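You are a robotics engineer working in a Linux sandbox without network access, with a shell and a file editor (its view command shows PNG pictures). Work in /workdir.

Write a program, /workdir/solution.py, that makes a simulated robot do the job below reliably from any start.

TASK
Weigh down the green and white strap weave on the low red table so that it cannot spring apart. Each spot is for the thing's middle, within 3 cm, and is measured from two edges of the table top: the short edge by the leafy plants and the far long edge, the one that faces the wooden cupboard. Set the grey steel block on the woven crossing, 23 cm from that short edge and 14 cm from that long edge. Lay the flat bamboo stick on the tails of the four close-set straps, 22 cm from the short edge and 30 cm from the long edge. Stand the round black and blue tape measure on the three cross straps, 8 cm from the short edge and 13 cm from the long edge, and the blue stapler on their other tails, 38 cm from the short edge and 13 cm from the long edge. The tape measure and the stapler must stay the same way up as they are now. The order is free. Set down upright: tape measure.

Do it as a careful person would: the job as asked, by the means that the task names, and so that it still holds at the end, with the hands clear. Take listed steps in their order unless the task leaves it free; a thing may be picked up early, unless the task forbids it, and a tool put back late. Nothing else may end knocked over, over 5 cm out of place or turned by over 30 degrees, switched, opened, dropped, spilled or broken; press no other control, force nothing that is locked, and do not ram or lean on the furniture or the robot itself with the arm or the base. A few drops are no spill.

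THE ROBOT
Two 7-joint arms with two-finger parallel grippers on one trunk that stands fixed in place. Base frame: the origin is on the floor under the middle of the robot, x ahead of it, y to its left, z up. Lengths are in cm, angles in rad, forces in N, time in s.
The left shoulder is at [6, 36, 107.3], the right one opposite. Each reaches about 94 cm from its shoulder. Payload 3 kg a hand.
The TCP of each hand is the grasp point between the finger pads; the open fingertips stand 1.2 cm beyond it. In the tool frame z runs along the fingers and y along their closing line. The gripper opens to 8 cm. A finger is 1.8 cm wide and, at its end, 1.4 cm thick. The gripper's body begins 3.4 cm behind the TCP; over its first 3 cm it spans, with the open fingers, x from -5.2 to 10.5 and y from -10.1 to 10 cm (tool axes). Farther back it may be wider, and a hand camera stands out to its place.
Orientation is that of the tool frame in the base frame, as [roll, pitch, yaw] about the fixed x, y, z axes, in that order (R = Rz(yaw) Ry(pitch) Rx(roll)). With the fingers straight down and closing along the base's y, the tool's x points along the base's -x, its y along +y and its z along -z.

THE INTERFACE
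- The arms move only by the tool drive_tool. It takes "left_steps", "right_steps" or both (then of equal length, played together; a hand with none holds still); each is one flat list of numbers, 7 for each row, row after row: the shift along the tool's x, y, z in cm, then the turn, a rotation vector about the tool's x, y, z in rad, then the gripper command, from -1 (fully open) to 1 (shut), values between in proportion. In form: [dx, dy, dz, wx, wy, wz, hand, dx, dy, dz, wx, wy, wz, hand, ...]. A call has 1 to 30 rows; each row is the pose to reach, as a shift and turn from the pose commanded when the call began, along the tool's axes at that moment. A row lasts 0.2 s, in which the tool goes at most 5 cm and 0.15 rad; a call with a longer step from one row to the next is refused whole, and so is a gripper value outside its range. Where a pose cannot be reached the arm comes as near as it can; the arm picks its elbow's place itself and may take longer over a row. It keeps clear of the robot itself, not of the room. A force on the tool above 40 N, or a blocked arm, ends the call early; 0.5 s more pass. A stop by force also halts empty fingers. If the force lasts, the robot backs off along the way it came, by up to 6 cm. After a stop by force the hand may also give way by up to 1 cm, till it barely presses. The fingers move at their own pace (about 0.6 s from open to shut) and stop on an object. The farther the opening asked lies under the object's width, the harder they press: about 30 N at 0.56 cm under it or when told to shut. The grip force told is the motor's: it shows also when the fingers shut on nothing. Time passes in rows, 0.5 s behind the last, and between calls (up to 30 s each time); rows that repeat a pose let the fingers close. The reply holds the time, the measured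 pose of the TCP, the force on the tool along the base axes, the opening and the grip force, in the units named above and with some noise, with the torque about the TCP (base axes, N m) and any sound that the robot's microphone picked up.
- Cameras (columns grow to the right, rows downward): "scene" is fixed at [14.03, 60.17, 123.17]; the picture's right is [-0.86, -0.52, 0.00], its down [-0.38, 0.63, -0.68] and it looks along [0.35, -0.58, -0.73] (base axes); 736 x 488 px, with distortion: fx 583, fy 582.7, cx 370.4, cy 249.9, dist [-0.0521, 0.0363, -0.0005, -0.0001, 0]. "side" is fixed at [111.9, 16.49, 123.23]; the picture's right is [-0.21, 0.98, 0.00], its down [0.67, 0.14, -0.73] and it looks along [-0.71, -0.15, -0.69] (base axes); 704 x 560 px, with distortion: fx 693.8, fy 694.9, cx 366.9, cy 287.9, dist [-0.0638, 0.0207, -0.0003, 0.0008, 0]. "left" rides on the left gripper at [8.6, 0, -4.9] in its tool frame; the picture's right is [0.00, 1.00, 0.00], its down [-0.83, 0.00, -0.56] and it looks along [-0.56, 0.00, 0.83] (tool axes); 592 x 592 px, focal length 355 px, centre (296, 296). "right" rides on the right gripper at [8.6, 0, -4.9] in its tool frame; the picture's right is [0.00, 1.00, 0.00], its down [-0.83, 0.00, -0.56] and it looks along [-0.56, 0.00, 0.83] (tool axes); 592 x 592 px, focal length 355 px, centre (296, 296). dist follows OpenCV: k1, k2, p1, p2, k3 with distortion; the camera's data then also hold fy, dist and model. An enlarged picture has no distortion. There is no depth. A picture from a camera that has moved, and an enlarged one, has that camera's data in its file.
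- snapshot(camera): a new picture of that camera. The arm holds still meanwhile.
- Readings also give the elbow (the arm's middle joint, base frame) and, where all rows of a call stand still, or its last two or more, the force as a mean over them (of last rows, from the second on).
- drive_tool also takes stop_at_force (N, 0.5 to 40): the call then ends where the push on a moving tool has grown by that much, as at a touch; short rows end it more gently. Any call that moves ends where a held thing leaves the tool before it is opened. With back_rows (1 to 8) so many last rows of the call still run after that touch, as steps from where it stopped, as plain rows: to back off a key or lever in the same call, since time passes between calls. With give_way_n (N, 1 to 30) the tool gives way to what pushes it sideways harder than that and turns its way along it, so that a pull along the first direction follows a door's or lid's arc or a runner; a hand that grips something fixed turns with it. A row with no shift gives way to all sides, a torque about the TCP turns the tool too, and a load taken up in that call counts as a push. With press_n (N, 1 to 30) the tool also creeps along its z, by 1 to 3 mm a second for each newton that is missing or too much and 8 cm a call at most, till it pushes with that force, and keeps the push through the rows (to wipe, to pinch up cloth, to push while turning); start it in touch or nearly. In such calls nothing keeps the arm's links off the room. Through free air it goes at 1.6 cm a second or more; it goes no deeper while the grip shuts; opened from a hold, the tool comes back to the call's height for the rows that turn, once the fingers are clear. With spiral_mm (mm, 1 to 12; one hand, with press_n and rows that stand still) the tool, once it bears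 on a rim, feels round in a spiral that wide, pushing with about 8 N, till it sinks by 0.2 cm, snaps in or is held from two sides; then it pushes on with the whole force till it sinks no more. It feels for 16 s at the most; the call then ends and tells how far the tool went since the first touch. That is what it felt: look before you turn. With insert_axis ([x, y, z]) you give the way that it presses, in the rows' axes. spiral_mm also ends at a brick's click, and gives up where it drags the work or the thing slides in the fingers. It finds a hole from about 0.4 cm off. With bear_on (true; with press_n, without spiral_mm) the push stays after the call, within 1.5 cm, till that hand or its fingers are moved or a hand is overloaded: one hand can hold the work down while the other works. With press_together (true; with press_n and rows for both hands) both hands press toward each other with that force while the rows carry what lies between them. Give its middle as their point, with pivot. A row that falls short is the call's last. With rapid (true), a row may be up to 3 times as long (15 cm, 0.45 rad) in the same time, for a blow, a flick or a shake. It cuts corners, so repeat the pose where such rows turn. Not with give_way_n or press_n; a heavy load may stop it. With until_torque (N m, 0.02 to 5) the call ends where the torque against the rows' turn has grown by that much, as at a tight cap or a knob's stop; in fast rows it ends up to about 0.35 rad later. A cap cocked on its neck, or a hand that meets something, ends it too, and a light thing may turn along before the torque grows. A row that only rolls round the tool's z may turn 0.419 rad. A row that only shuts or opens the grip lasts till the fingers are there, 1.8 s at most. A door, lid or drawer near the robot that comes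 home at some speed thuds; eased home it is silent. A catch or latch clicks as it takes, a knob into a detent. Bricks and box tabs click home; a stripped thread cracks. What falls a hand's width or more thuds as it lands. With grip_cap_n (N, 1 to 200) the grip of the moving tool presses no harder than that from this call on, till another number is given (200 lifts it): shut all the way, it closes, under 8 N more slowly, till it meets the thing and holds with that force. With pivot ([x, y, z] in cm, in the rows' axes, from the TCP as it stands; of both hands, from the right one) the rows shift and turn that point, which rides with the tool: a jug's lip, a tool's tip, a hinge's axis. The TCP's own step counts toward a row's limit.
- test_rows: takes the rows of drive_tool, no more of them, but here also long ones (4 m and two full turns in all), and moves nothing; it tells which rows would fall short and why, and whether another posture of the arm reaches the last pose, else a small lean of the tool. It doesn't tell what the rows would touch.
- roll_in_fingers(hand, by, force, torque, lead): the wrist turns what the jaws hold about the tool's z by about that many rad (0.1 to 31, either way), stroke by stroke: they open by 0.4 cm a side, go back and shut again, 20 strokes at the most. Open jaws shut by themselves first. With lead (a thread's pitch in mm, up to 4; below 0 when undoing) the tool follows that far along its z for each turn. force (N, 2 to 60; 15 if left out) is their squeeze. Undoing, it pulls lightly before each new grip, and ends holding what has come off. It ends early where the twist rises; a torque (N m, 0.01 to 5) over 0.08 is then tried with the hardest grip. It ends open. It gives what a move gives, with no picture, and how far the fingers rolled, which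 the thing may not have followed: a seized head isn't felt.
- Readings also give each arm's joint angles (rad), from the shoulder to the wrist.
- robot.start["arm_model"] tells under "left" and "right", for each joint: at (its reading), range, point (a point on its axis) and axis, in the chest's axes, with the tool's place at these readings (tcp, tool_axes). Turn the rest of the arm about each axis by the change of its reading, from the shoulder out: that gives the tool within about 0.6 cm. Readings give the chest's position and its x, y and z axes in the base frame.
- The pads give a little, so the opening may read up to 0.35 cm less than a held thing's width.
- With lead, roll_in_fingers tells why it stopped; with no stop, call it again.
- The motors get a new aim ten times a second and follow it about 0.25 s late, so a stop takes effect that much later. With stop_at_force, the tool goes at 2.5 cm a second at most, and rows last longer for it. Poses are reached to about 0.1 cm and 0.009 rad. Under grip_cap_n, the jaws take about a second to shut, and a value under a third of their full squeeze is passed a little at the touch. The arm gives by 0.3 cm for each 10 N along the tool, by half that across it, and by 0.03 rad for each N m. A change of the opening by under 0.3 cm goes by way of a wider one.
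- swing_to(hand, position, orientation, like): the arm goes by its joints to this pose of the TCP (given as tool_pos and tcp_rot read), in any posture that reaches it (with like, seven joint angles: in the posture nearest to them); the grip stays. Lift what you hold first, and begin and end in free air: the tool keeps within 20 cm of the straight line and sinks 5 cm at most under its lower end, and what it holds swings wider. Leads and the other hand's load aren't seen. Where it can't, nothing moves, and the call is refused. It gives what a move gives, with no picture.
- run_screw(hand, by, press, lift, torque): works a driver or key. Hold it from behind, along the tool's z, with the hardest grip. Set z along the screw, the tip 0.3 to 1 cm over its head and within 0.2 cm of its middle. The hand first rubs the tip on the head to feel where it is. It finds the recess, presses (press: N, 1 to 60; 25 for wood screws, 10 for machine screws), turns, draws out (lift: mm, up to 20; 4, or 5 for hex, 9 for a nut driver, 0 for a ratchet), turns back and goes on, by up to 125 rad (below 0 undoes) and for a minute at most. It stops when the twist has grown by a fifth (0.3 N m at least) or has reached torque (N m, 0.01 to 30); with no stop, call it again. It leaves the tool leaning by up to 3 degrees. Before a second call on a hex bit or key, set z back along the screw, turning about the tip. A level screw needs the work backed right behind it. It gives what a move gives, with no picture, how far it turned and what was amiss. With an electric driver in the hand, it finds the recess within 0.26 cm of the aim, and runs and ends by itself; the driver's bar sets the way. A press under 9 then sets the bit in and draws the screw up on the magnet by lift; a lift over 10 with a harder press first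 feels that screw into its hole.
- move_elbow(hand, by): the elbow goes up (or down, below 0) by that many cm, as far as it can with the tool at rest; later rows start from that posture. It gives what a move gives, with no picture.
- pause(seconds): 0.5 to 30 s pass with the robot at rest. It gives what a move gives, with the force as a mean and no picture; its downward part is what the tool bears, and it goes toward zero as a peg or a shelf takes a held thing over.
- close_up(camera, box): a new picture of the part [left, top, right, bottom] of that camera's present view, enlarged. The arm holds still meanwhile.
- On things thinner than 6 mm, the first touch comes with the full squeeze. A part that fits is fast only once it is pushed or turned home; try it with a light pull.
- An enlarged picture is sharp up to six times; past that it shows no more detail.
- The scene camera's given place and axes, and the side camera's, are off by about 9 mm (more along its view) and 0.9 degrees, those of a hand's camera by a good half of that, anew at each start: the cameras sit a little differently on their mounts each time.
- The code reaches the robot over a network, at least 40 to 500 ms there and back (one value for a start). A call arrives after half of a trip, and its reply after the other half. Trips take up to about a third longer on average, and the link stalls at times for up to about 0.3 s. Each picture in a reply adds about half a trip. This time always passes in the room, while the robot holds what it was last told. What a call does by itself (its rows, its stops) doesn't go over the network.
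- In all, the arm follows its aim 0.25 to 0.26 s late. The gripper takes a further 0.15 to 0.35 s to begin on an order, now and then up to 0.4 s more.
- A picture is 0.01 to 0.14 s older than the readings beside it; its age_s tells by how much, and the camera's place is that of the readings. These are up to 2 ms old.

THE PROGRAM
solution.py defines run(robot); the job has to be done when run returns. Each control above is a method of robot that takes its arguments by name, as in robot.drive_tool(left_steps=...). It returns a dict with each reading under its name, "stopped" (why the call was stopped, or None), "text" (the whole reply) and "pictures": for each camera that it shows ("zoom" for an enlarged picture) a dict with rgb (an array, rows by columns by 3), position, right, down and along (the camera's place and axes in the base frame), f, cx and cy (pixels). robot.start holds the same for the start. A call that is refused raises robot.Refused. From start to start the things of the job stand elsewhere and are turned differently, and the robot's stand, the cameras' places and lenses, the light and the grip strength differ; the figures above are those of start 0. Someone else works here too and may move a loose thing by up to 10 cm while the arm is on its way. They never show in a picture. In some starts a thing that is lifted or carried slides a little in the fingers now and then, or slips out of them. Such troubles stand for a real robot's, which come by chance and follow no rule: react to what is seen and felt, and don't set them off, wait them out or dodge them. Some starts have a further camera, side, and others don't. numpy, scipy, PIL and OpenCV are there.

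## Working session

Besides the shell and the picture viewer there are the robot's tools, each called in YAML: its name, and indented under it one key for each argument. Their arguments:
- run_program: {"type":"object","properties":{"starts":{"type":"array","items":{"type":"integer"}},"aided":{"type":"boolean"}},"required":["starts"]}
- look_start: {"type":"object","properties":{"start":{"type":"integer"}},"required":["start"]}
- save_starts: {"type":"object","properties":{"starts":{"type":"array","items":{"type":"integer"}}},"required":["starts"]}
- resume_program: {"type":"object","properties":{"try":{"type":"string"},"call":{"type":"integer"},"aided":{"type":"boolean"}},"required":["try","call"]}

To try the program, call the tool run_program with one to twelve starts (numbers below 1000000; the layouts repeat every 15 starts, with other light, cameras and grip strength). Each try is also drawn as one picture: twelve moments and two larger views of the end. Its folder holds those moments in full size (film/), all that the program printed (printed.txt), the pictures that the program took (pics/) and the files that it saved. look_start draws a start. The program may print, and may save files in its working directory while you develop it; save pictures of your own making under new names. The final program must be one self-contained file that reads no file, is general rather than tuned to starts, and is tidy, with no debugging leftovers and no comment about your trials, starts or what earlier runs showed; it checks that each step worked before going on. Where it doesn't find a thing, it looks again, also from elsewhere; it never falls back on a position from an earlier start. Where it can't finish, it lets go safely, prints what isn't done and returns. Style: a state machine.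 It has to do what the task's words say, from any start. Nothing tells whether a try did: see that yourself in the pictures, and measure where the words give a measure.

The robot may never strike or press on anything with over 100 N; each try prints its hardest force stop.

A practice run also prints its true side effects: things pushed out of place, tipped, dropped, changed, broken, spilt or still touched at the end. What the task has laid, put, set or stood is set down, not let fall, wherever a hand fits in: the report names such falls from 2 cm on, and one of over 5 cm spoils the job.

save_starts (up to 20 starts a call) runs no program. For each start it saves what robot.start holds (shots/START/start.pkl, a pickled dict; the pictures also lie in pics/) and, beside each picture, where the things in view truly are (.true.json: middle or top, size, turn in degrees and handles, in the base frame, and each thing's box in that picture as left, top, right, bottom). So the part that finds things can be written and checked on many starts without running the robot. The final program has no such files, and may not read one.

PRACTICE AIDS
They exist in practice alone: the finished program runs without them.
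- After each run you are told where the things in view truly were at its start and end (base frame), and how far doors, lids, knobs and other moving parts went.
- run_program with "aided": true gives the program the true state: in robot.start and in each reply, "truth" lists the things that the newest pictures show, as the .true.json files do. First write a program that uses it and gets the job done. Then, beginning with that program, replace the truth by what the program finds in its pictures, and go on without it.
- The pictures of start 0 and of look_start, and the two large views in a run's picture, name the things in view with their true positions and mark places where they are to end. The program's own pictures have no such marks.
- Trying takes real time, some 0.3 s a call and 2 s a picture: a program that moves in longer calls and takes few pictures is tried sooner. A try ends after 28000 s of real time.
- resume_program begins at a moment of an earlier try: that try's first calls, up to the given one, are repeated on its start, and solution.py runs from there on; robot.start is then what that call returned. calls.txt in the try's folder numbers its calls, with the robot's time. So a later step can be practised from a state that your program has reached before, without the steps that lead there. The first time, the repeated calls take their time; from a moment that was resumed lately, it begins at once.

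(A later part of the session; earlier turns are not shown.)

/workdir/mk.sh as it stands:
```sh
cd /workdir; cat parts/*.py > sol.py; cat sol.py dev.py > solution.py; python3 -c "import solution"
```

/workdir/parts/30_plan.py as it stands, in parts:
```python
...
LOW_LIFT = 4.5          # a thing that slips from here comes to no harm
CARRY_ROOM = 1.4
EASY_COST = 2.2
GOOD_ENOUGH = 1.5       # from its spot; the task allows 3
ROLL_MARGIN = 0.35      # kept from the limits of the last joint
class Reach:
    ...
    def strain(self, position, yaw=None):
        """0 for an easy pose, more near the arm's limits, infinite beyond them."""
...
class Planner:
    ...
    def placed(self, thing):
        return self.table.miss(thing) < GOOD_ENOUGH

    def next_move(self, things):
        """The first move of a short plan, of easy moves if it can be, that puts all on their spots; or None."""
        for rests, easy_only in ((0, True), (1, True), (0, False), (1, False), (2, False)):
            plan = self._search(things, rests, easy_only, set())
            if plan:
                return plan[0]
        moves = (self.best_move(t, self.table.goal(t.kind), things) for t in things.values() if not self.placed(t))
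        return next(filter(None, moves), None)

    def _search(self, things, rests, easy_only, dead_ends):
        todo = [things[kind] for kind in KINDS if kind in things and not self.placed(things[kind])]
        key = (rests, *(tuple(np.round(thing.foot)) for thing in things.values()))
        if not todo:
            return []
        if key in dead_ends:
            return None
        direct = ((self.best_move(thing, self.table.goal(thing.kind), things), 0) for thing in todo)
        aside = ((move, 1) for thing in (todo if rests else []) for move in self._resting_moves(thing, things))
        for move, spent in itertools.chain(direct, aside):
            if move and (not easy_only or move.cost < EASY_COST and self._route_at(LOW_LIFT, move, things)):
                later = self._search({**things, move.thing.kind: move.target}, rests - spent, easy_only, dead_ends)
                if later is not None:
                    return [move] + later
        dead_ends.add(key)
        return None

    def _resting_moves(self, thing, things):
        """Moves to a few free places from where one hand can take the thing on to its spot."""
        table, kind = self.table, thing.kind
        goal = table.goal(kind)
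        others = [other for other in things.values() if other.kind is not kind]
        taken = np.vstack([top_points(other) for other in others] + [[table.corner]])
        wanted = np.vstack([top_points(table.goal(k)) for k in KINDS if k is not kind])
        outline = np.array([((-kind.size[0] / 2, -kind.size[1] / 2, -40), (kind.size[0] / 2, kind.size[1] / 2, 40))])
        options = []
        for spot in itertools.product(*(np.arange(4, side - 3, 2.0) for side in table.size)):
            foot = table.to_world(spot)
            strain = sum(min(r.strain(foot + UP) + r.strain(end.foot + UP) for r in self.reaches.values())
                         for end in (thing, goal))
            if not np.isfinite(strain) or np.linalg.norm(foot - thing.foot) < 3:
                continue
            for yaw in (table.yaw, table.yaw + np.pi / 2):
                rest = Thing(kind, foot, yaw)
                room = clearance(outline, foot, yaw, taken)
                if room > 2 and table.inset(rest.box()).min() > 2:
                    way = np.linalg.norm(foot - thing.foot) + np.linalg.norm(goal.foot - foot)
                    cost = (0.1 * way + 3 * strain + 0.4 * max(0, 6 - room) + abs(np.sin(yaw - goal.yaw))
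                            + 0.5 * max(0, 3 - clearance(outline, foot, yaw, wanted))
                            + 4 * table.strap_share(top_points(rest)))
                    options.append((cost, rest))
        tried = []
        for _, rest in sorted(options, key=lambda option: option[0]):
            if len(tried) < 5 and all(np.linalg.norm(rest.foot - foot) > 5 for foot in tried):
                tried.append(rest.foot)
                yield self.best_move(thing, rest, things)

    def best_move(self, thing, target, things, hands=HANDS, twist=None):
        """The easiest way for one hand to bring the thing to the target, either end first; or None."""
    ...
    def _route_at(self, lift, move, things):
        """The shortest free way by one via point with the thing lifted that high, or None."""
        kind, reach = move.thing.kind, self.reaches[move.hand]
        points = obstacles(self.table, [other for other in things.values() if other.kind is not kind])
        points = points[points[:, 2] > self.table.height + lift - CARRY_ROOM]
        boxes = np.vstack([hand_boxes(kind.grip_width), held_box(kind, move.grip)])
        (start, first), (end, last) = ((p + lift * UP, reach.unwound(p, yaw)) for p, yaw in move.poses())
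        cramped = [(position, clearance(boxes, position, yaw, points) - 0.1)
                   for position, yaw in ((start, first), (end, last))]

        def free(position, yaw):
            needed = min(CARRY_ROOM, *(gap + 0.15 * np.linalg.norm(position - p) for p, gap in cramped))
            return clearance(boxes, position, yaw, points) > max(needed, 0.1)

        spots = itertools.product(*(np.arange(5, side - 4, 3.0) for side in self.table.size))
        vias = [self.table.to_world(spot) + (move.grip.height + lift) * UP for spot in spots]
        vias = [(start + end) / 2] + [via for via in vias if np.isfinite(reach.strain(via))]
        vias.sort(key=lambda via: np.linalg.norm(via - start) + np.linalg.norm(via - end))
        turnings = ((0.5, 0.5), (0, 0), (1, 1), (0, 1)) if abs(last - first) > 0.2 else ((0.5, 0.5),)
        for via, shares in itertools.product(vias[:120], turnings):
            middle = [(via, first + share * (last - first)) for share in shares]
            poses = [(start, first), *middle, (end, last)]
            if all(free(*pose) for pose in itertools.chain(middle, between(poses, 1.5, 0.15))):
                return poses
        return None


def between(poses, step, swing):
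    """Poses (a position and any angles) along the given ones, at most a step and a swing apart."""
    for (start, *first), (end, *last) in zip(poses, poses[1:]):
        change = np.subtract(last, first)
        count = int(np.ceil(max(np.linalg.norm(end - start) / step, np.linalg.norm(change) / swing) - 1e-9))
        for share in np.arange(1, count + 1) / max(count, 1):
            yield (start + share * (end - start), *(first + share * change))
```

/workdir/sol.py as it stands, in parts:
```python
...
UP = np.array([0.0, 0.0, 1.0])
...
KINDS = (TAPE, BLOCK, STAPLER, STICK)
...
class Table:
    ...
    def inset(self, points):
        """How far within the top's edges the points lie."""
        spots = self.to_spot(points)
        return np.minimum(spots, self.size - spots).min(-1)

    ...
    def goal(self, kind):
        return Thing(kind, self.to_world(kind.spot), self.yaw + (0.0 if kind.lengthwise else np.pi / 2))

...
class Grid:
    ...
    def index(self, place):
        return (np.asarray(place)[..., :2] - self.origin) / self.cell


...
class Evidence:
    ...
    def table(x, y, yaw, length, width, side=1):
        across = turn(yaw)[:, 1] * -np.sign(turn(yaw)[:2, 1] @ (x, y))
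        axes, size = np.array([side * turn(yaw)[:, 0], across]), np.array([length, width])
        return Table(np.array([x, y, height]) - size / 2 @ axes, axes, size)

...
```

```bash
cd /workdir && python3 - <<'E'
def sub(f,a,b):
    s=open(f).read(); assert s.count(a)==1,(f,a,s.count(a)); open(f,'w').write(s.replace(a,b))
f='parts/30_plan.py'
s=open(f).read()
i=s.index('    def next_move'); j=s.index('    def _resting_moves')
s=s[:i]+'''    def next_move(self, things):
        """The first move of a short plan, of easy moves if it can be, that puts all on their spots; or None."""
        for rests, limit in ((0, 2.2), (1, 2.2), (0, 3.5), (1, 3.5), (2, 3.5), (0, np.inf), (1, np.inf), (2, np.inf)):
            plan = self._search(things, rests, limit, set())
            if plan:
                return plan[0]
        moves = (self.best_move(t, self.table.goal(t.kind), things) for t in things.values() if not self.placed(t))
        return next(filter(None, moves), None)

    def _search(self, things, rests, limit, dead_ends):
        """Moves that cost under the limit, and are low if it is finite, with so many rests at most."""
        done = {kind: thing for kind, thing in things.items() if self.placed(thing)}
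        todo = [things[kind] for kind in KINDS if kind in things and kind not in done]
        key = (rests, *(tuple(np.round(thing.foot)) for thing in things.values()))
        if not todo:
            return []
        if key in dead_ends:
            return None
        dead_ends.add(key)
        for end in (*todo, *(self.table.goal(thing.kind) for thing in todo)):
            stay = self.best_move(end, end, done)
            if stay is None or stay.cost > limit + 1:
                return None
        direct = ((self.best_move(thing, self.table.goal(thing.kind), things), 0) for thing in todo)
        aside = ((move, 1) for thing in (todo if rests else []) for move in self._resting_moves(thing, things))
        for move, spent in itertools.chain(direct, aside):
            if move and move.cost < limit and (limit == np.inf or self._route_at(LOW_LIFT, move, things)):
                later = self._search({**things, move.thing.kind: move.target}, rests - spent, limit, dead_ends)
                if later is not None:
                    return [move] + later
        return None

'''+s[j:]
s=s.replace("EASY_COST = 2.2\n","")
open(f,'w').write(s)
E
sh mk.sh; time python3 t_plan.py
```

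```text
0 True 0.3 measu:r,a0.0,c0.6,z3,L33 block:l,a0.0,c0.6,z3,L36 stapl:l,a0.5,c0.7,z3,L31 stick:l,a0.0,c0.1,z3,L18
1 True 7.3 measu:r,a0.0,c1.3,z3,L34 stick:r,a0.0,c0.2,z3,L14 stapl*:l,a0.5,c0.7,z4,L9 block:r,a0.0,c0.1,z3,L26 stapl:l,a0.5,c0.3,z3,L28
2 True 2.6 stick:r,a0.0,c0.2,z3,L17 stapl*:l,a0.5,c1.4,z3,L26 measu:r,a0.0,c0.6,z3,L36 block:r,a0.0,c0.7,z3,L22 stapl:l,a0.5,c0.4,z3,L20
3 True 0.4 measu:r,a0.0,c0.6,z3,L38 block:l,a0.0,c0.4,z3,L35 stapl:r,a0.5,c0.7,z3,L27 stick:l,a0.0,c0.0,z3,L11
4 True 2.9 measu:r,a0.0,c0.6,z3,L36 stapl:l,a0.5,c0.7,z3,L9 stick:l,a0.0,c0.0,z3,L11 block*:l,a0.0,c0.2,z3,L15 block:r,a0.0,c0.1,z3,L34
5 True 0.7 measu:r,a0.0,c0.6,z3,L32 stapl:l,a1.3,c1.2,z3,L41 block:r,a0.8,c1.7,z3,L36 stick:l,a0.0,c0.0,z3,L13
6 True 28.4 stapl:l,a0.5,c1.4,z4,L16 measu*:l,a0.0,c0.7,z3,L10 stick:r,a-4.0,c0.8,z3,L18 measu:r,a0.0,c0.3,z3,L20 block*:l,a0.0,c0.2,z3,L12 block:r,a0.0,c0.1,z3,L33
7 True 13.1 measu:r,a0.0,c0.6,z3,L34 stick:l,a6.0,c0.9,z3,L15 stapl:r,a0.5,c0.7,z3,L19 block*:l,a0.0,c0.2,z3,L7 block:l,a0.0,c0.2,z3,L42
8 True 5.0 stick:r,a0.0,c0.2,z3,L12 stapl*:l,a3.0,c2.2,z4,L31 measu:r,a0.0,c0.6,z3,L36 block:r,a0.0,c0.1,z3,L44 stapl:l,a0.5,c0.3,z3,L8
9 True 4.1 measu:r,a0.0,c0.6,z3,L34 stapl:l,a0.5,c0.6,z3,L26 stick:r,a0.0,c0.4,z3,L18 block*:l,a0.0,c0.2,z3,L21 block:r,a0.0,c0.1,z3,L30
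10 True 1.0 block:l,a0.0,c0.2,z3,L35 stapl:l,a0.5,c0.6,z3,L33 measu:r,a0.0,c0.6,z3,L31 stick:l,a0.0,c0.1,z3,L11
11 True 1.0 measu:r,a0.0,c0.6,z3,L29 stapl:l,a0.5,c1.4,z3,L28 block:r,a0.0,c0.1,z3,L44 stick:l,a0.0,c0.1,z3,L13
12 True 17.6 measu:r,a0.0,c0.6,z3,L41 block:l,a0.8,c3.0,z3,L19 stapl:r,a0.5,c0.7,z3,L30 stick:l,a2.0,c0.4,z3,L19
13 True 0.7 measu:r,a0.0,c0.6,z3,L31 stapl:l,a0.5,c0.7,z3,L30 block:l,a0.0,c0.6,z3,L38 stick:r,a0.0,c0.2,z3,L15
14 True 0.3 measu:r,a0.0,c0.6,z3,L39 block:l,a0.0,c0.8,z3,L18 stapl:r,a0.5,c0.7,z3,L27 stick:l,a0.0,c0.0,z3,L14
real	1m26.597s
user	1m26.550s
sys	0m0.207s
```

```bash
cd /workdir && python3 - <<'E'
f='parts/30_plan.py'
s=open(f).read()
i=s.index('        spots = itertools.product(*(np.arange(5, side - 4, 3.0)'); j=s.index('def between')
s=s[:i]+'''        def usable(via):
            return self.table.inset(via) > min(4, *self.table.inset([start, end])) - 0.1 and reach.strain(via) < np.inf

        aside = np.cross(UP, end - start) / max(np.linalg.norm(end - start), 1e-6)
        ways = [(start, start + a * (end - start) + d * aside, end + b * (start - end) + d * aside, end)
                for d in np.arange(-21, 22, 3) for a in (0.5, 0.25, 0, -0.2) for b in (0.5, 0.25, 0, -0.2)]
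        ways.sort(key=lambda way: np.linalg.norm(np.diff(way, axis=0), axis=1).sum().round(1))
        turnings = ((0.5, 0.5), (0, 0), (1, 1), (0, 1)) if abs(last - first) > 0.2 else ((0.5, 0.5),)
        for way, shares in itertools.product((way for way in ways if all(map(usable, way[1:3]))), turnings):
            poses = [(position, first + share * (last - first)) for position, share in zip(way, (0, *shares, 1))]
            if all(free(*pose) for pose in itertools.chain(poses[1:3], between(poses, 1.5, 0.15))):
                return poses
        return None


'''+s[j:]
s=s.replace('"""The shortest free way by one via point with the thing lifted that high, or None."""','"""The shortest free way, straight or with a step aside, with the thing lifted that high; or None."""')
open(f,'w').write(s)
E
sh mk.sh; time python3 t_plan.py | sed -n '2,3p;7,9p;13p'
```

```text
1 True 9.2 measu:r,a0.0,c1.3,z3,L34 stick:r,a0.0,c0.2,z3,L14 stapl*:l,a0.5,c0.7,z4,L9 block:r,a0.0,c0.1,z3,L26 stapl:l,a0.5,c0.3,z3,L28
2 True 3.7 stick:r,a0.0,c0.2,z3,L17 stapl*:l,a0.5,c1.4,z3,L30 measu:r,a0.0,c0.6,z3,L36 block:r,a0.0,c0.7,z3,L22 stapl:l,a0.5,c0.4,z3,L20
6 True 35.5 stapl:l,a0.5,c1.4,z4,L16 measu*:l,a0.0,c0.7,z3,L10 stick:r,a-4.0,c0.8,z3,L18 measu:r,a0.0,c0.3,z3,L20 block*:l,a0.0,c0.2,z3,L35 block:r,a0.0,c0.2,z3,L6
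7 True 1.6 measu:r,a0.0,c0.6,z3,L34 stick:l,a6.0,c0.9,z3,L15 stapl:r,a0.5,c0.7,z3,L19 block:l,a0.0,c0.2,z3,L45
8 True 7.2 stick:r,a0.0,c0.2,z3,L12 stapl*:l,a3.0,c2.2,z4,L40 measu:r,a0.0,c0.6,z3,L36 block:r,a0.0,c0.1,z3,L44 stapl:l,a0.5,c0.3,z3,L8
12 True 23.6 measu:r,a0.0,c0.6,z3,L41 block:l,a0.8,c3.0,z3,L19 stapl:r,a0.5,c0.7,z3,L30 stick:l,a2.0,c0.4,z3,L19
real	1m36.984s
user	1m36.901s
sys	0m0.171s
```

run_program:
  starts: [7,8,9,10,11,12,13,14]
  aided: true

```text
start 7: the program ran to its end; ended at 177 s after 93 calls; force stops 0; side effects: none; picture: runs/008_start7/film.png
truly, at the start (base frame, cm): steel weight middle [48.3, 25.8, 53.2], turned 90.0 degrees; red table top top [45.0, 0.0, 52.0], turned 88.0 degrees; bamboo packing stick middle [45.5, -21.5, 52.4], turned 91.0 degrees; tape measure middle [31.6, 3.1, 55.4], turned 90.0 degrees; stapler middle [39.7, 15.6, 53.6], turned 90.0 degrees; far cross strap on the red table middle [51.8, -13.8, 52.2]; stapler arm middle [39.7, 15.8, 56.1], turned to -0.0 degrees (shut 0.0, open 9.0); first long strap on the red table middle [52.6, -12.0, 52.1]; second long strap on the red table middle [48.6, -10.9, 52.1]; middle cross strap on the red table middle [54.8, -10.7, 52.1]; third long strap on the red table middle [54.2, -8.4, 52.6]; near cross strap on the red table middle [57.9, -7.9, 52.3]; fourth long strap on the red table middle [51.1, -6.6, 52.1]; spare strap on the red table middle [39.5, 9.7, 52.1]; low table middle [45.0, 0.0, 26.0], turned 88.0 degrees
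truly, at the end (base frame, cm): steel weight middle [52.2, -8.8, 53.4], turned 88.0 degrees; red table top top [45.0, 0.0, 52.0], turned 88.0 degrees; bamboo packing stick middle [36.5, -8.9, 52.5], turned 89.0 degrees; tape measure middle [52.9, -23.7, 55.4], turned -3.0 degrees; stapler middle [54.1, 6.2, 53.7], turned -5.0 degrees; stapler arm middle [54.2, 6.2, 56.2], turned to -0.0 degrees (shut 0.0, open 9.0); far cross strap on the red table middle [51.8, -13.8, 52.1]; spare strap on the red table middle [39.1, 9.7, 52.1]; second long strap on the red table middle [48.6, -10.9, 52.1]; first long strap on the red table middle [52.6, -12.0, 52.0]; middle cross strap on the red table middle [54.8, -10.7, 52.1]; third long strap on the red table middle [54.2, -8.4, 52.4]; fourth long strap on the red table middle [51.1, -6.6, 52.0]; near cross strap on the red table middle [58.0, -7.9, 52.3]; low table middle [45.0, 0.0, 26.0], turned 88.0 degrees
truly, parts that move: stapler arm turns from 0 (shut) to 9 (open) degrees: -0 at the start, -0 to -0 on the way, -0 at the end
Done: the tape measure is 0.1 cm from its spot.
Done: the steel block is 0.4 cm from its spot.
Done: the stapler is 0.1 cm from its spot.
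Done: the bamboo stick is 0.2 cm from its spot.

start 8: the program ran to its end; ended at 199 s after 114 calls; force stops 0; side effects: none; picture: runs/008_start8/film.png
truly, at the start (base frame, cm): steel weight middle [38.3, 22.8, 53.2], turned 90.0 degrees; red table top top [55.0, -5.0, 52.0], turned 88.0 degrees; bamboo packing stick middle [44.8, -26.2, 52.4], turned 90.0 degrees; tape measure middle [48.0, 3.6, 55.4], turned 90.0 degrees; stapler middle [43.0, 6.6, 53.6], turned 90.0 degrees; stapler arm middle [43.0, 6.8, 56.2], turned to -0.0 degrees (shut 0.0, open 9.0); spare strap on the red table middle [49.5, 4.7, 52.1]; second long strap on the red table middle [58.7, -15.8, 52.1]; far cross strap on the red table middle [61.8, -18.8, 52.2]; first long strap on the red table middle [62.6, -16.9, 52.1]; middle cross strap on the red table middle [64.8, -15.7, 52.1]; fourth long strap on the red table middle [61.1, -11.5, 52.1]; third long strap on the red table middle [64.2, -13.3, 52.6]; near cross strap on the red table middle [68.0, -12.9, 52.3]; low table middle [55.0, -5.0, 26.0], turned 88.0 degrees
truly, at the end (base frame, cm): steel weight middle [62.8, -13.8, 53.4], turned 88.0 degrees; red table top top [55.0, -5.0, 52.0], turned 88.0 degrees; bamboo packing stick middle [46.6, -14.1, 52.5], turned 89.0 degrees; tape measure middle [62.9, -28.6, 55.4], turned -2.0 degrees; stapler middle [64.1, 1.1, 53.7], turned 179.0 degrees; far cross strap on the red table middle [61.8, -18.8, 52.1]; stapler arm middle [63.9, 1.2, 56.2], turned to -0.0 degrees (shut 0.0, open 9.0); second long strap on the red table middle [58.7, -15.8, 52.1]; spare strap on the red table middle [49.3, 4.7, 52.1]; first long strap on the red table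 middle [62.6, -16.9, 52.0]; middle cross strap on the red table middle [64.8, -15.7, 52.1]; third long strap on the red table middle [64.2, -13.3, 52.4]; fourth long strap on the red table middle [61.1, -11.5, 52.0]; near cross strap on the red table middle [68.0, -12.9, 52.3]; low table middle [55.0, -5.0, 26.0], turned 88.0 degrees
truly, parts that move: stapler arm turns from 0 (shut) to 9 (open) degrees: -0 at the start, -0 to -0 on the way, -0 at the end
Done: the tape measure is 0.3 cm from its spot.
Done: the steel block is 0.2 cm from its spot.
Done: the stapler is 0.1 cm from its spot.
Done: the bamboo stick is 0.1 cm from its spot.

start 9: the program ran to its end; ended at 214 s after 111 calls; force stops 0; side effects: none; picture: runs/008_start9/film.png
truly, at the start (base frame, cm): steel weight middle [60.1, 20.0, 53.2], turned 90.0 degrees; red table top top [55.0, -5.0, 52.0], turned 88.0 degrees; bamboo packing stick middle [36.8, -29.2, 52.3], turned 90.0 degrees; tape measure middle [45.7, 0.9, 55.4], turned 90.0 degrees; stapler middle [37.4, -1.3, 53.7], turned 90.0 degrees; far cross strap on the red table middle [61.8, -18.8, 52.2]; first long strap on the red table middle [62.6, -16.9, 52.1]; second long strap on the red table middle [58.7, -15.8, 52.1]; middle cross strap on the red table middle [64.8, -15.7, 52.1]; third long strap on the red table middle [64.2, -13.3, 52.6]; near cross strap on the red table middle [68.0, -12.9, 52.3]; fourth long strap on the red table middle [61.1, -11.5, 52.1]; spare strap on the red table middle [49.5, 4.7, 52.1]; low table middle [55.0, -5.0, 26.0], turned 88.0 degrees; stapler arm middle [37.4, -1.2, 56.2], turned to -0.0 degrees (shut 0.0, open 9.0)
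truly, at the end (base frame, cm): steel weight middle [62.4, -13.4, 53.4], turned 88.0 degrees; red table top top [55.0, -5.0, 52.0], turned 88.0 degrees; bamboo packing stick middle [46.4, -14.1, 52.5], turned 89.0 degrees; tape measure middle [62.8, -28.4, 55.4], turned -1.0 degrees; stapler middle [63.8, 1.5, 53.7], turned 179.0 degrees; stapler arm middle [63.7, 1.5, 56.2], turned to -0.0 degrees (shut 0.0, open 9.0); far cross strap on the red table middle [61.8, -18.8, 52.1]; second long strap on the red table middle [58.7, -15.8, 52.1]; first long strap on the red table middle [62.7, -16.9, 52.0]; spare strap on the red table middle [49.2, 3.8, 52.1]; middle cross strap on the red table middle [64.8, -15.7, 52.1]; third long strap on the red table middle [64.2, -13.3, 52.4]; fourth long strap on the red table middle [61.1, -11.5, 52.0]; near cross strap on the red table middle [68.0, -12.9, 52.3]; low table middle [55.0, -5.0, 26.0], turned 88.0 degrees
truly, parts that move: stapler arm turns from 0 (shut) to 9 (open) degrees: -0 at the start, -0 to -0 on the way, -0 at the end
Done: the tape measure is 0.3 cm from its spot.
Done: the steel block is 0.2 cm from its spot.
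Done: the stapler is 0.0 cm from its spot.
Done: the bamboo stick is 0.1 cm from its spot.

start 10: the program ran to its end; ended at 167 s after 92 calls; force stops 0; side effects: none; picture: runs/008_start10/film.png
truly, at the start (base frame, cm): steel weight middle [69.2, 29.1, 53.3], turned 90.0 degrees; red table top top [50.0, 5.0, 52.0], turned 88.0 degrees; bamboo packing stick middle [35.1, -12.8, 52.5], turned 90.0 degrees; tape measure middle [41.3, 5.2, 55.3], turned 90.0 degrees; stapler middle [34.1, 10.1, 53.7], turned 90.0 degrees; far cross strap on the red table middle [56.8, -8.8, 52.2]; first long strap on the red table middle [57.6, -6.9, 52.1]; middle cross strap on the red table middle [59.8, -5.7, 52.1]; second long strap on the red table middle [53.7, -5.8, 52.1]; third long strap on the red table middle [59.2, -3.3, 52.6]; near cross strap on the red table middle [63.0, -2.9, 52.3]; fourth long strap on the red table middle [56.1, -1.5, 52.1]; spare strap on the red table middle [44.5, 14.7, 52.1]; low table middle [50.0, 5.0, 26.0], turned 88.0 degrees; stapler arm middle [34.1, 10.3, 56.2], turned to -0.0 degrees (shut 0.0, open 9.0)
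truly, at the end (base frame, cm): steel weight middle [57.4, -3.6, 53.4], turned 89.0 degrees; red table top top [50.0, 5.0, 52.0], turned 88.0 degrees; bamboo packing stick middle [41.3, -4.3, 52.5], turned 89.0 degrees; tape measure middle [58.1, -18.7, 55.4], turned -2.0 degrees; stapler middle [58.8, 11.5, 53.7], turned 179.0 degrees; stapler arm middle [58.7, 11.5, 56.2], turned to -0.0 degrees (shut 0.0, open 9.0); far cross strap on the red table middle [56.8, -8.8, 52.1]; second long strap on the red table middle [53.7, -5.8, 52.1]; spare strap on the red table middle [44.5, 14.7, 52.1]; first long strap on the red table middle [57.6, -6.9, 52.0]; middle cross strap on the red table middle [59.8, -5.7, 52.1]; third long strap on the red table middle [59.2, -3.4, 52.4]; fourth long strap on the red table middle [56.1, -1.5, 52.0]; near cross strap on the red table middle [63.0, -2.9, 52.3]; low table middle [50.0, 5.0, 26.0], turned 88.0 degrees
truly, parts that move: stapler arm turns from 0 (shut) to 9 (open) degrees: -0 at the start, -0 to -0 on the way, -0 at the end
Done: the tape measure is 0.2 cm from its spot.
Done: the steel block is 0.0 cm from its spot.
Done: the stapler is 0.2 cm from its spot.
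Done: the bamboo stick is 0.0 cm from its spot.

start 11: the program ran to its end; ended at 173 s after 92 calls; force stops 0; side effects: none; picture: runs/008_start11/film.png
truly, at the start (base frame, cm): steel weight middle [35.8, 24.1, 53.2], turned 90.0 degrees; red table top top [55.0, 0.0, 52.0], turned 88.0 degrees; bamboo packing stick middle [36.8, -18.1, 52.4], turned 90.0 degrees; tape measure middle [50.1, 1.7, 55.3], turned 90.0 degrees; stapler middle [42.0, 23.0, 53.6], turned 90.0 degrees; far cross strap on the red table middle [61.8, -13.8, 52.2]; second long strap on the red table middle [58.7, -10.8, 52.1]; first long strap on the red table middle [62.6, -11.9, 52.1]; middle cross strap on the red table middle [64.8, -10.7, 52.1]; third long strap on the red table middle [64.2, -8.3, 52.6]; fourth long strap on the red table middle [61.1, -6.5, 52.1]; near cross strap on the red table middle [68.0, -7.9, 52.3]; stapler arm middle [42.0, 23.2, 56.1], turned to -0.0 degrees (shut 0.0, open 9.0); low table middle [55.0, 0.0, 26.0], turned 88.0 degrees; spare strap on the red table middle [49.5, 9.7, 52.1]
truly, at the end (base frame, cm): steel weight middle [62.4, -9.0, 53.4], turned 88.0 degrees; red table top top [55.0, 0.0, 52.0], turned 88.0 degrees; bamboo packing stick middle [46.4, -8.5, 52.5], turned 88.0 degrees; tape measure middle [62.7, -23.8, 55.4], turned -3.0 degrees; stapler middle [64.1, 6.2, 53.7], turned 178.0 degrees; stapler arm middle [64.0, 6.2, 56.2], turned to -0.0 degrees (shut 0.0, open 9.0); far cross strap on the red table middle [61.8, -13.8, 52.1]; spare strap on the red table middle [49.5, 9.7, 52.1]; second long strap on the red table middle [58.7, -10.8, 52.1]; first long strap on the red table middle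 [62.6, -11.9, 52.0]; middle cross strap on the red table middle [64.8, -10.7, 52.1]; third long strap on the red table middle [64.2, -8.3, 52.4]; fourth long strap on the red table middle [61.1, -6.5, 52.0]; near cross strap on the red table middle [68.0, -7.9, 52.3]; low table middle [55.0, 0.0, 26.0], turned 88.0 degrees
truly, parts that move: stapler arm turns from 0 (shut) to 9 (open) degrees: -0 at the start, -0 to 0.3 on the way, -0 at the end
Done: the tape measure is 0.1 cm from its spot.
Done: the steel block is 0.2 cm from its spot.
Done: the stapler is 0.3 cm from its spot.
Done: the bamboo stick is 0.6 cm from its spot.

start 12: the program ran to its end; ended at 217 s after 94 calls; force stops 0; side effects: none; picture: runs/008_start12/film.png
truly, at the start (base frame, cm): steel weight middle [68.4, 2.2, 53.2], turned 90.0 degrees; red table top top [50.0, -5.0, 52.0], turned 88.0 degrees; bamboo packing stick middle [30.2, -28.7, 52.4], turned 90.0 degrees; tape measure middle [46.6, 11.0, 55.3], turned 90.0 degrees; stapler middle [31.5, 10.3, 53.6], turned 90.0 degrees; spare strap on the red table middle [44.5, 4.7, 52.1]; far cross strap on the red table middle [56.8, -18.8, 52.2]; second long strap on the red table middle [53.7, -15.8, 52.1]; near cross strap on the red table middle [63.0, -12.9, 52.3]; first long strap on the red table middle [57.6, -16.9, 52.1]; fourth long strap on the red table middle [56.1, -11.5, 52.1]; third long strap on the red table middle [59.2, -13.3, 52.6]; low table middle [50.0, -5.0, 26.0], turned 88.0 degrees; middle cross strap on the red table middle [59.8, -15.7, 52.1]; stapler arm middle [31.5, 10.5, 56.1], turned to -0.0 degrees (shut 0.0, open 9.0)
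truly, at the end (base frame, cm): steel weight middle [57.6, -13.9, 53.4], turned 88.0 degrees; red table top top [50.0, -5.0, 52.0], turned 88.0 degrees; bamboo packing stick middle [41.4, -14.3, 52.5], turned 88.0 degrees; tape measure middle [58.0, -28.8, 55.4], turned -1.0 degrees; stapler middle [58.8, 1.5, 53.7], turned -1.0 degrees; far cross strap on the red table middle [56.9, -21.3, 52.1]; second long strap on the red table middle [54.0, -18.1, 52.1]; first long strap on the red table middle [57.8, -19.5, 52.0]; stapler arm middle [59.0, 1.5, 56.2], turned to -0.0 degrees (shut 0.0, open 9.0); middle cross strap on the red table middle [60.1, -18.5, 52.1]; spare strap on the red table middle [44.5, 4.7, 52.1]; third long strap on the red table middle [59.7, -16.1, 52.4]; fourth long strap on the red table middle [56.8, -14.0, 52.0]; near cross strap on the red table middle [63.5, -15.9, 52.3]; low table middle [50.0, -5.0, 26.0], turned 88.0 degrees
truly, parts that move: stapler arm turns from 0 (shut) to 9 (open) degrees: -0 at the start, -0 to 0.1 on the way, -0 at the end
Done: the tape measure is 0.3 cm from its spot.
Done: the steel block is 0.3 cm from its spot.
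Done: the stapler is 0.2 cm from its spot.
Done: the bamboo stick is 0.2 cm from its spot.

start 13: the program ran to its end; ended at 225 s after 113 calls; force stops 0; side effects: none; picture: runs/008_start13/film.png
truly, at the start (base frame, cm): steel weight middle [53.1, 25.6, 53.2], turned 90.0 degrees; red table top top [55.0, 5.0, 52.0], turned 88.0 degrees; bamboo packing stick middle [44.9, -19.2, 52.3], turned 90.0 degrees; tape measure middle [51.5, 9.4, 55.3], turned 90.0 degrees; stapler middle [41.8, 27.2, 53.6], turned 90.0 degrees; far cross strap on the red table middle [61.8, -8.8, 52.2]; first long strap on the red table middle [62.6, -6.9, 52.1]; second long strap on the red table middle [58.7, -5.8, 52.1]; middle cross strap on the red table middle [64.8, -5.7, 52.1]; third long strap on the red table middle [64.2, -3.3, 52.6]; fourth long strap on the red table middle [61.1, -1.5, 52.1]; near cross strap on the red table middle [68.0, -2.9, 52.3]; stapler arm middle [41.8, 27.4, 56.1], turned to -0.0 degrees (shut 0.0, open 9.0); low table middle [55.0, 5.0, 26.0], turned 88.0 degrees; spare strap on the red table middle [49.5, 14.7, 52.1]
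truly, at the end (base frame, cm): steel weight middle [62.5, -4.0, 53.4], turned 89.0 degrees; red table top top [55.0, 5.0, 52.0], turned 88.0 degrees; bamboo packing stick middle [46.4, -4.4, 52.5], turned 89.0 degrees; tape measure middle [63.2, -19.0, 55.4], turned -1.0 degrees; stapler middle [63.9, 11.0, 53.7], turned 179.0 degrees; stapler arm middle [63.8, 11.0, 56.2], turned to -0.0 degrees (shut 0.0, open 9.0); far cross strap on the red table middle [61.8, -8.8, 52.1]; second long strap on the red table middle [58.7, -5.8, 52.1]; spare strap on the red table middle [49.5, 14.7, 52.1]; first long strap on the red table middle [62.6, -6.9, 52.0]; middle cross strap on the red table middle [64.8, -5.6, 52.1]; third long strap on the red table middle [64.2, -3.3, 52.4]; fourth long strap on the red table middle [61.1, -1.5, 52.0]; near cross strap on the red table middle [68.0, -2.9, 52.3]; low table middle [55.0, 5.0, 26.0], turned 88.0 degrees
truly, parts that move: stapler arm turns from 0 (shut) to 9 (open) degrees: -0 at the start, -0 to -0 on the way, -0 at the end
Something seems to have moved before taking the stapler; looking again.
Something seems to have moved before taking the bamboo stick; looking again.
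Done: the tape measure is 0.2 cm from its spot.
Done: the steel block is 0.2 cm from its spot.
Done: the stapler is 0.1 cm from its spot.
Done: the bamboo stick is 0.3 cm from its spot.

start 14: the program ran to its end; ended at 167 s after 92 calls; force stops 1, the hardest at 40 N; side effects: none; picture: runs/008_start14/film.png
truly, at the start (base frame, cm): steel weight middle [68.4, 5.4, 53.2], turned 90.0 degrees; red table top top [50.0, 0.0, 52.0], turned 88.0 degrees; bamboo packing stick middle [32.7, -20.6, 52.4], turned 90.0 degrees; tape measure middle [48.5, 13.5, 55.4], turned 90.0 degrees; stapler middle [34.6, 15.4, 53.6], turned 90.0 degrees; far cross strap on the red table middle [56.8, -13.8, 52.2]; first long strap on the red table middle [57.6, -11.9, 52.1]; middle cross strap on the red table middle [59.8, -10.7, 52.1]; second long strap on the red table middle [53.7, -10.8, 52.1]; third long strap on the red table middle [59.2, -8.3, 52.6]; near cross strap on the red table middle [63.0, -7.9, 52.3]; fourth long strap on the red table middle [56.1, -6.5, 52.1]; spare strap on the red table middle [44.5, 9.7, 52.1]; low table middle [50.0, 0.0, 26.0], turned 88.0 degrees; stapler arm middle [34.6, 15.6, 56.1], turned to -0.0 degrees (shut 0.0, open 9.0)
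truly, at the end (base frame, cm): steel weight middle [57.4, -8.2, 53.4], turned 88.0 degrees; red table top top [50.0, 0.0, 52.0], turned 88.0 degrees; bamboo packing stick middle [41.0, -8.6, 52.5], turned 87.0 degrees; tape measure middle [57.6, -23.3, 55.4], turned -4.0 degrees; stapler middle [58.8, 6.7, 53.7], turned -2.0 degrees; stapler arm middle [59.0, 6.7, 56.2], turned to -0.0 degrees (shut 0.0, open 9.0); far cross strap on the red table middle [56.8, -13.8, 52.1]; second long strap on the red table middle [53.7, -10.8, 52.1]; spare strap on the red table middle [44.5, 9.7, 52.1]; first long strap on the red table middle [57.6, -11.9, 52.0]; middle cross strap on the red table middle [59.8, -10.7, 52.1]; third long strap on the red table middle [59.2, -8.4, 52.4]; fourth long strap on the red table middle [56.1, -6.5, 52.0]; near cross strap on the red table middle [63.0, -7.9, 52.3]; low table middle [50.0, 0.0, 26.0], turned 88.0 degrees
truly, parts that move: stapler arm turns from 0 (shut) to 9 (open) degrees: -0 at the start, -0 to -0 on the way, -0 at the end
Done: the tape measure is 0.1 cm from its spot.
Done: the steel block is 0.2 cm from its spot.
Done: the stapler is 0.1 cm from its spot.
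Done: the bamboo stick is 0.3 cm from its spot.
```

```bash
cd /workdir; python3 an.py 'runs/008*'
```

```text
runs/008_start10  
runs/008_start11 35 grasp stap [42.1 23.  53.6] y90.0 t2; 55 grasp block [36.3 24.1 53.2] y88.0 t0 
runs/008_start12 21 carry tape off [ 0.1 -3.1]->[ 0.1 -3.6] tilt 0; 21 carry far cross s [ 56.9 -21.3  52.1] yNone tNone; 21 carry first long [ 57.8 -19.5  52.1] yNone tNone; 21 carry second long [ 54.  -18.   52.1] yNone tNone; 21 carry middle cros [ 60.1 -18.5  52.1] yNone tNone; 21 carry third long [ 59.7 -16.1  52.7] yNone tNone; 21 carry fourth long [ 56.8 -14.   52.1] yNone tNone; 21 carry near cross [ 63.5 -15.9  52.3] yNone tNone; 43 set_down third long [ 59.7 -16.1  52.4] yNone tNone 
runs/008_start13 99 grasp stick [ 44.6 -19.2  52.3] y90.0 t0 {'Something seems to have moved before taking the stapler; looking again.': 1, 'Something seems to have moved before taking the bamboo stick; looking again.': 1}
runs/008_start14 78 grasp stick [ 32.4 -20.7  52.4] y91.0 t1 
runs/008_start7 57 grasp stap [39.3 15.6 53.6] y89.0 t0; 57 grasp spare strap [39.1  9.7 52.1] yNone tNone 
runs/008_start8 99 grasp block [38.6 22.8 53.2] y89.0 t0 
runs/008_start9 35 grasp stap [37.7 -1.3 53.7] y90.0 t1; 97 grasp spare strap [49.5  4.2 52.1] yNone tNone; 98 grasp spare strap [49.2  3.9 52.1] yNone tNone 
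```

```bash
cd /workdir; grep -E "^(1[5-9]|2[0-3]) |route" runs/008_start12/log.txt | head -10 | cut -c1-230; echo; grep -n -B3 -A2 -E "above|40 N|overload|blocked" runs/008_start14/log.txt | cut -c1-330; echo; grep -A6 "PRINT Some" runs/008_start13/log.txt | grep LOG | cut -c1-100; grep -E "^(9[4-9]) " runs/008_start9/log.txt | cut -c1-200
```

```text
15 snapshot left
   route [46.7 11.  59.1],91 [52.3 -8.8 59.1],45 [52.3 -8.8 59.1],45 [ 58.  -28.7  59.1],-2
16 drive_tool r n=5 p=[46.59, 11.06, 60.91] F=[-0.4, -0.8, 0.2] gap=5.21 gf=0.1 T=[0.0, -0.03, -0.02] t=68.0   
17 drive_tool r n=10 p=[46.57, 11.0, 56.06] F=[-0.3, -0.3, 0.3] gap=5.21 gf=0.0 T=[-0.02, 0.02, -0.03] t=70.8 4.0  
18 drive_tool r n=2 p=[46.59, 11.0, 56.08] F=[0.7, 0.4, 0.2] gap=3.25 gf=1.0 T=[-0.03, 0.01, 0.03] t=72.6   
19 drive_tool r n=2 p=[46.59, 11.0, 56.08] F=[-0.1, -0.3, -0.2] gap=3.2 gf=22.0 T=[0.03, 0.08, 0.01] t=74.0   
20 drive_tool r n=5 p=[46.5, 11.06, 59.0] F=[-0.1, -0.1, -1.5] gap=3.19 gf=22.7 T=[-0.03, -0.03, 0.0] t=76.3    <tape (46.5, 11.0, 55.9) y91.0 t0 >
21 drive_tool r n=22 p=[56.21, -22.55, 59.16] F=[0.0, -0.3, -2.5] gap=3.18 gf=23.6 T=[0.04, -0.03, 0.02] t=81.5    <tape (56.2, -22.6, 55.6) y13.0 t0 > <far cross s (56.9, -21.3, 52.1) yNone tNone > <first long  (57.8, -19.5, 52.1
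22 drive_tool r n=4 p=[57.98, -28.7, 59.15] F=[1.5, 0.3, -2.8] gap=3.18 gf=22.6 T=[-0.04, -0.01, 0.01] t=83.0    <tape (57.9, -28.7, 55.5) y-2.0 t0 >
23 drive_tool r n=6 p=[58.02, -28.74, 59.03] F=[0.8, 0.5, -3.0] gap=3.18 gf=23.0 T=[-0.02, -0.01, 0.01] t=84.2 2.5 stopped in row 2 (right hand): the force on the tool changed by as much as was asked; the commanded pose now lies o

152-== grasp cpu=23.2
153-74 drive_tool l n=5 p=[32.69, -20.73, 60.79] F=[0.6, 0.0, 0.0] gap=3.95 gf=0.1 T=[0.05, 0.02, -0.02] t=136.8   
154-75 drive_tool l n=14 p=[32.61, -20.62, 53.97] F=[0.3, 0.3, -0.5] gap=3.95 gf=0.0 T=[0.0, 0.0, -0.02] t=140.2 4.0  
155:76 drive_tool l n=20 p=[32.56, -20.67, 53.22] F=[0.2, 0.8, 0.5] gap=3.95 gf=0.0 T=[-0.02, 0.0, 0.01] t=143.1 2.5 stopped in row 12 (left hand): the force on the tool passed its limit at 40 N (the readings are from after the stop); the commanded pose is now the measured one 
156-77 drive_tool l n=1 p=[32.55, -20.69, 53.33] F=[-0.2, 0.2, 1.3] gap=3.95 gf=0.0 T=[0.0, -0.02, -0.04] t=143.8   
157-78 drive_tool l n=2 p=[32.55, -20.74, 53.33] F=[0.1, -0.1, -0.1] gap=3.2 gf=3.3 T=[-0.01, -0.01, -0.01] t=145.5  stopped in row 2 (left hand): the held thing left the tool; the commanded pose is now the measured one  <stick (32.4, -20.7, 52.4) y91.0 t1 >

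   LOG ('stapler', ([41.8, 27.4]), (0.99), (1.85), (1.0))
   LOG ('bare', 'stapler', 0.0)
   LOG ('bare', 'stapler', 0.01)
   LOG ('bare', 'tape measure', 0.52)
   LOG ('bamboo stick', ([ 44.9, -19.4]), (0.88), (1.86), (1.0))
   LOG ('bare', 'stapler', 0.0)
   LOG ('bare', 'stapler', 0.04)
   LOG ('bare', 'tape measure', 0.67)
94 snapshot left
95 drive_tool r n=5 p=[44.93, 8.16, 60.91] F=[-1.2, -0.2, -0.1] gap=6.01 gf=0.1 T=[-0.02, -0.01, -0.05] t=183.5   
96 drive_tool r n=15 p=[44.94, 8.15, 53.6] F=[0.5, -0.5, 0.0] gap=6.01 gf=0.1 T=[-0.03, 0.0, 0.01] t=187.2 4.0  
97 drive_tool r n=2 p=[44.98, 8.16, 53.61] F=[2.4, 0.4, 0.5] gap=4.04 gf=1.8 T=[-0.01, 0.01, 0.06] t=188.8    <spare strap (49.5, 4.2, 52.1) yNone tNone >
98 drive_tool r n=2 p=[44.98, 8.15, 53.62] F=[-0.2, 0.1, 0.0] gap=4.02 gf=23.1 T=[-0.04, 0.0, -0.01] t=190.3    <spare strap (49.2, 3.9, 52.1) yNone tNone >
99 drive_tool r n=5 p=[45.02, 8.05, 56.64] F=[0.5, 0.9, -9.7] gap=3.99 gf=22.1 T=[0.0, -0.01, 0.03] t=192.0    <block (45.0, 7.9, 56.3) y89.0 t0 >
```

```bash
cd /workdir; sed -n '74,79p' runs/008_start14/calls.txt | cut -c1-200; grep -n "drive_tool" runs/008_start12/calls.txt | sed -n '9,13p' | cut -c1-160; cp solution.py my/sol_008.py
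cat sol.py > solution.py; cat >> solution.py <<'E'

def run(robot):
    st=dict(robot.start)
    if 'arm_model' not in st: print('no model',[k for k in st][:30])
    def go(dz,n,**k):
        rows=[]
        for i in range(1,n+1): rows+=[0,0,dz*i/n,0,0,0,0.0125]
        r=robot.drive_tool(left_steps=rows,**k)
        print(dz,n,k,r['left_tool_pos'],r['left_force'],(r['stopped'] or '')[:90]); return r
    for n in (20,20,20,10,10,30,30):
        go(1.8,n,stop_at_force=2.5); go(-0.75,2)
    for i in range(12): go(0.1,1)
    go(-3,3)
E
```

```text
74 136.8 s drive_tool
75 140.2 s drive_tool
76 143.1 s drive_tool
77 143.8 s drive_tool
78 145.5 s drive_tool
79 146.5 s drive_tool
19:19 74.0 s drive_tool
20:20 76.3 s drive_tool
21:21 81.5 s drive_tool
22:22 83.0 s drive_tool
23:23 84.2 s drive_tool
```

resume_program:
  try: "008_start14"
  call: 75

```text
start 14: the program ran to its end; ended at 179 s after 27 calls; force stops 0; side effects: none; picture: runs/009_start14/film.png
truly, at the start (base frame, cm): steel weight middle [68.4, 5.4, 53.2], turned 90.0 degrees; red table top top [50.0, 0.0, 52.0], turned 88.0 degrees; bamboo packing stick middle [32.7, -20.6, 52.4], turned 90.0 degrees; tape measure middle [48.5, 13.5, 55.4], turned 90.0 degrees; stapler middle [34.6, 15.4, 53.6], turned 90.0 degrees; far cross strap on the red table middle [56.8, -13.8, 52.2]; first long strap on the red table middle [57.6, -11.9, 52.1]; middle cross strap on the red table middle [59.8, -10.7, 52.1]; second long strap on the red table middle [53.7, -10.8, 52.1]; third long strap on the red table middle [59.2, -8.3, 52.6]; near cross strap on the red table middle [63.0, -7.9, 52.3]; fourth long strap on the red table middle [56.1, -6.5, 52.1]; spare strap on the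 red table middle [44.5, 9.7, 52.1]; low table middle [50.0, 0.0, 26.0], turned 88.0 degrees; stapler arm middle [34.6, 15.6, 56.1], turned to -0.0 degrees (shut 0.0, open 9.0)
truly, at the end (base frame, cm): steel weight middle [57.4, -8.2, 53.4], turned 88.0 degrees; red table top top [50.0, 0.0, 52.0], turned 88.0 degrees; bamboo packing stick middle [32.7, -20.6, 52.4], turned 90.0 degrees; tape measure middle [57.6, -23.3, 55.4], turned -3.0 degrees; stapler middle [59.1, 6.7, 53.7], turned -3.0 degrees; second long strap on the red table middle [53.7, -10.8, 52.1]; far cross strap on the red table middle [56.8, -13.8, 52.1]; first long strap on the red table middle [57.6, -11.9, 52.0]; fourth long strap on the red table middle [56.1, -6.5, 52.0]; low table middle [50.0, 0.0, 26.0], turned 88.0 degrees; middle cross strap on the red table middle [59.8, -10.7, 52.1]; third long strap on the red table middle [59.2, -8.3, 52.4]; spare strap on the red table middle [44.5, 9.6, 52.1]; near cross strap on the red table middle [63.0, -7.9, 52.3]; stapler arm middle [59.2, 6.7, 56.2], turned to -0.0 degrees (shut 0.0, open 9.0)
truly, parts that move: stapler arm turns from 0 (shut) to 9 (open) degrees: -0 at the start, -0 to 0.1 on the way, -0 at the end
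1.8 20 {'stop_at_force': 2.5} [32.35, -20.64, 53.25] [0.1, -0.4, 0.3] stopped in row 16 (left hand): the force on the tool changed by as much as was asked; the 
-0.75 2 {} [32.32, -20.77, 54.05] [1.0, -0.2, 0.0] 
1.8 20 {'stop_at_force': 2.5} [32.33, -20.73, 53.25] [0.3, 0.3, 0.3] stopped in row 10 (left hand): the force on the tool changed by as much as was asked; the 
-0.75 2 {} [32.22, -20.82, 54.04] [0.2, -0.3, 0.4] 
1.8 20 {'stop_at_force': 2.5} [32.3, -20.67, 53.24] [-0.3, -0.2, 0.0] stopped in row 10 (left hand): the force on the tool changed by as much as was asked; the 
-0.75 2 {} [32.3, -20.69, 53.91] [0.3, 0.4, 0.5] 
1.8 10 {'stop_at_force': 2.5} [32.32, -20.69, 53.25] [0.1, -0.3, 0.1] stopped in row 6 (left hand): the force on the tool changed by as much as was asked; the c
-0.75 2 {} [32.33, -20.69, 53.95] [-0.5, -0.7, -0.1] 
1.8 10 {'stop_at_force': 2.5} [32.27, -20.75, 53.25] [0.6, 0.5, -0.5] stopped in row 7 (left hand): the force on the tool changed by as much as was asked; the c
-0.75 2 {} [32.25, -20.76, 53.99] [-0.1, 0.0, 0.6] 
1.8 30 {'stop_at_force': 2.5} [32.29, -20.84, 53.24] [0.6, 0.2, -0.6] stopped in row 15 (left hand): the force on the tool changed by as much as was asked; the 
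-0.75 2 {} [32.3, -20.77, 54.0] [0.3, 0.4, 0.1] 
1.8 30 {'stop_at_force': 2.5} [32.26, -20.65, 53.24] [-0.5, 0.3, 0.4] stopped in row 14 (left hand): the force on the tool changed by as much as was asked; the 
-0.75 2 {} [32.37, -20.7, 54.0] [0.5, 0.2, -0.2] 
0.1 1 {} [32.36, -20.69, 53.97] [0.3, 0.4, -0.8] 
0.1 1 {} [32.35, -20.69, 53.82] [-0.3, 0.2, 0.1] 
0.1 1 {} [32.32, -20.67, 53.7] [-0.2, -0.3, -0.4] 
0.1 1 {} [32.27, -20.77, 53.56] [-0.1, 0.6, -0.1] 
0.1 1 {} [32.29, -20.76, 53.49] [-0.1, -0.6, 0.1] 
0.1 1 {} [32.29, -20.75, 53.38] [0.2, 0.0, 0.5] 
0.1 1 {} [32.3, -20.77, 53.3] [-0.2, 0.1, -0.2] 
0.1 1 {} [32.3, -20.77, 53.3] [0.0, 0.3, -0.7] 
0.1 1 {} [32.21, -20.71, 53.23] [-0.6, -0.3, 2.1] 
0.1 1 {} [32.22, -20.71, 53.23] [0.0, 2.0, 4.5] 
0.1 1 {} [32.22, -20.72, 53.22] [-1.5, 3.0, 8.0] 
0.1 1 {} [32.22, -20.72, 53.22] [-2.6, 4.4, 10.2] 
-3 3 {} [32.22, -20.78, 55.78] [-0.3, 0.3, 0.4]
```

```bash
cd /workdir; sh mk.sh; ls runs | tail -12 | tr '\n' ' '; tail -c 600 solution.py; grep -c . runs/008_start12/calls.txt; ls runs/008_start12/film
```

```text
007_start4 007_start5 007_start6 008_start10 008_start11 008_start12 008_start13 008_start14 008_start7 008_start8 008_start9 009_start14 .2f}\n')
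            if name in('plan','approach') and job.move: m=job.move; log.write(f'   move {m.thing.kind.name} {m.hand} {m.grip} {m.thing.foot.round(2)} -> {m.target.foot.round(1)} yaw {np.degrees(m.target.yaw):.0f} cost {m.cost:.2f}\n')
            if name=='approach' and r is State.GRASP: log.write('   route '+' '.join(f'{q.round(1)},{np.degrees(y):.0f}' for q,y in job.route)+'\n')
            return r
        setattr(job,name,g)
    for st in State:
        if hasattr(job,st.name.lower()): wrap_(st.name.lower())
    try: job.run()
    finally: _pk.dump(p.shots,open('shots.pkl','wb'))
94
00_0s.png
01_30s.png
02_65s.png
03_76s.png
04_88s.png
05_107s.png
06_122s.png
07_138s.png
08_157s.png
09_179s.png
10_202s.png
11_217s.png
```

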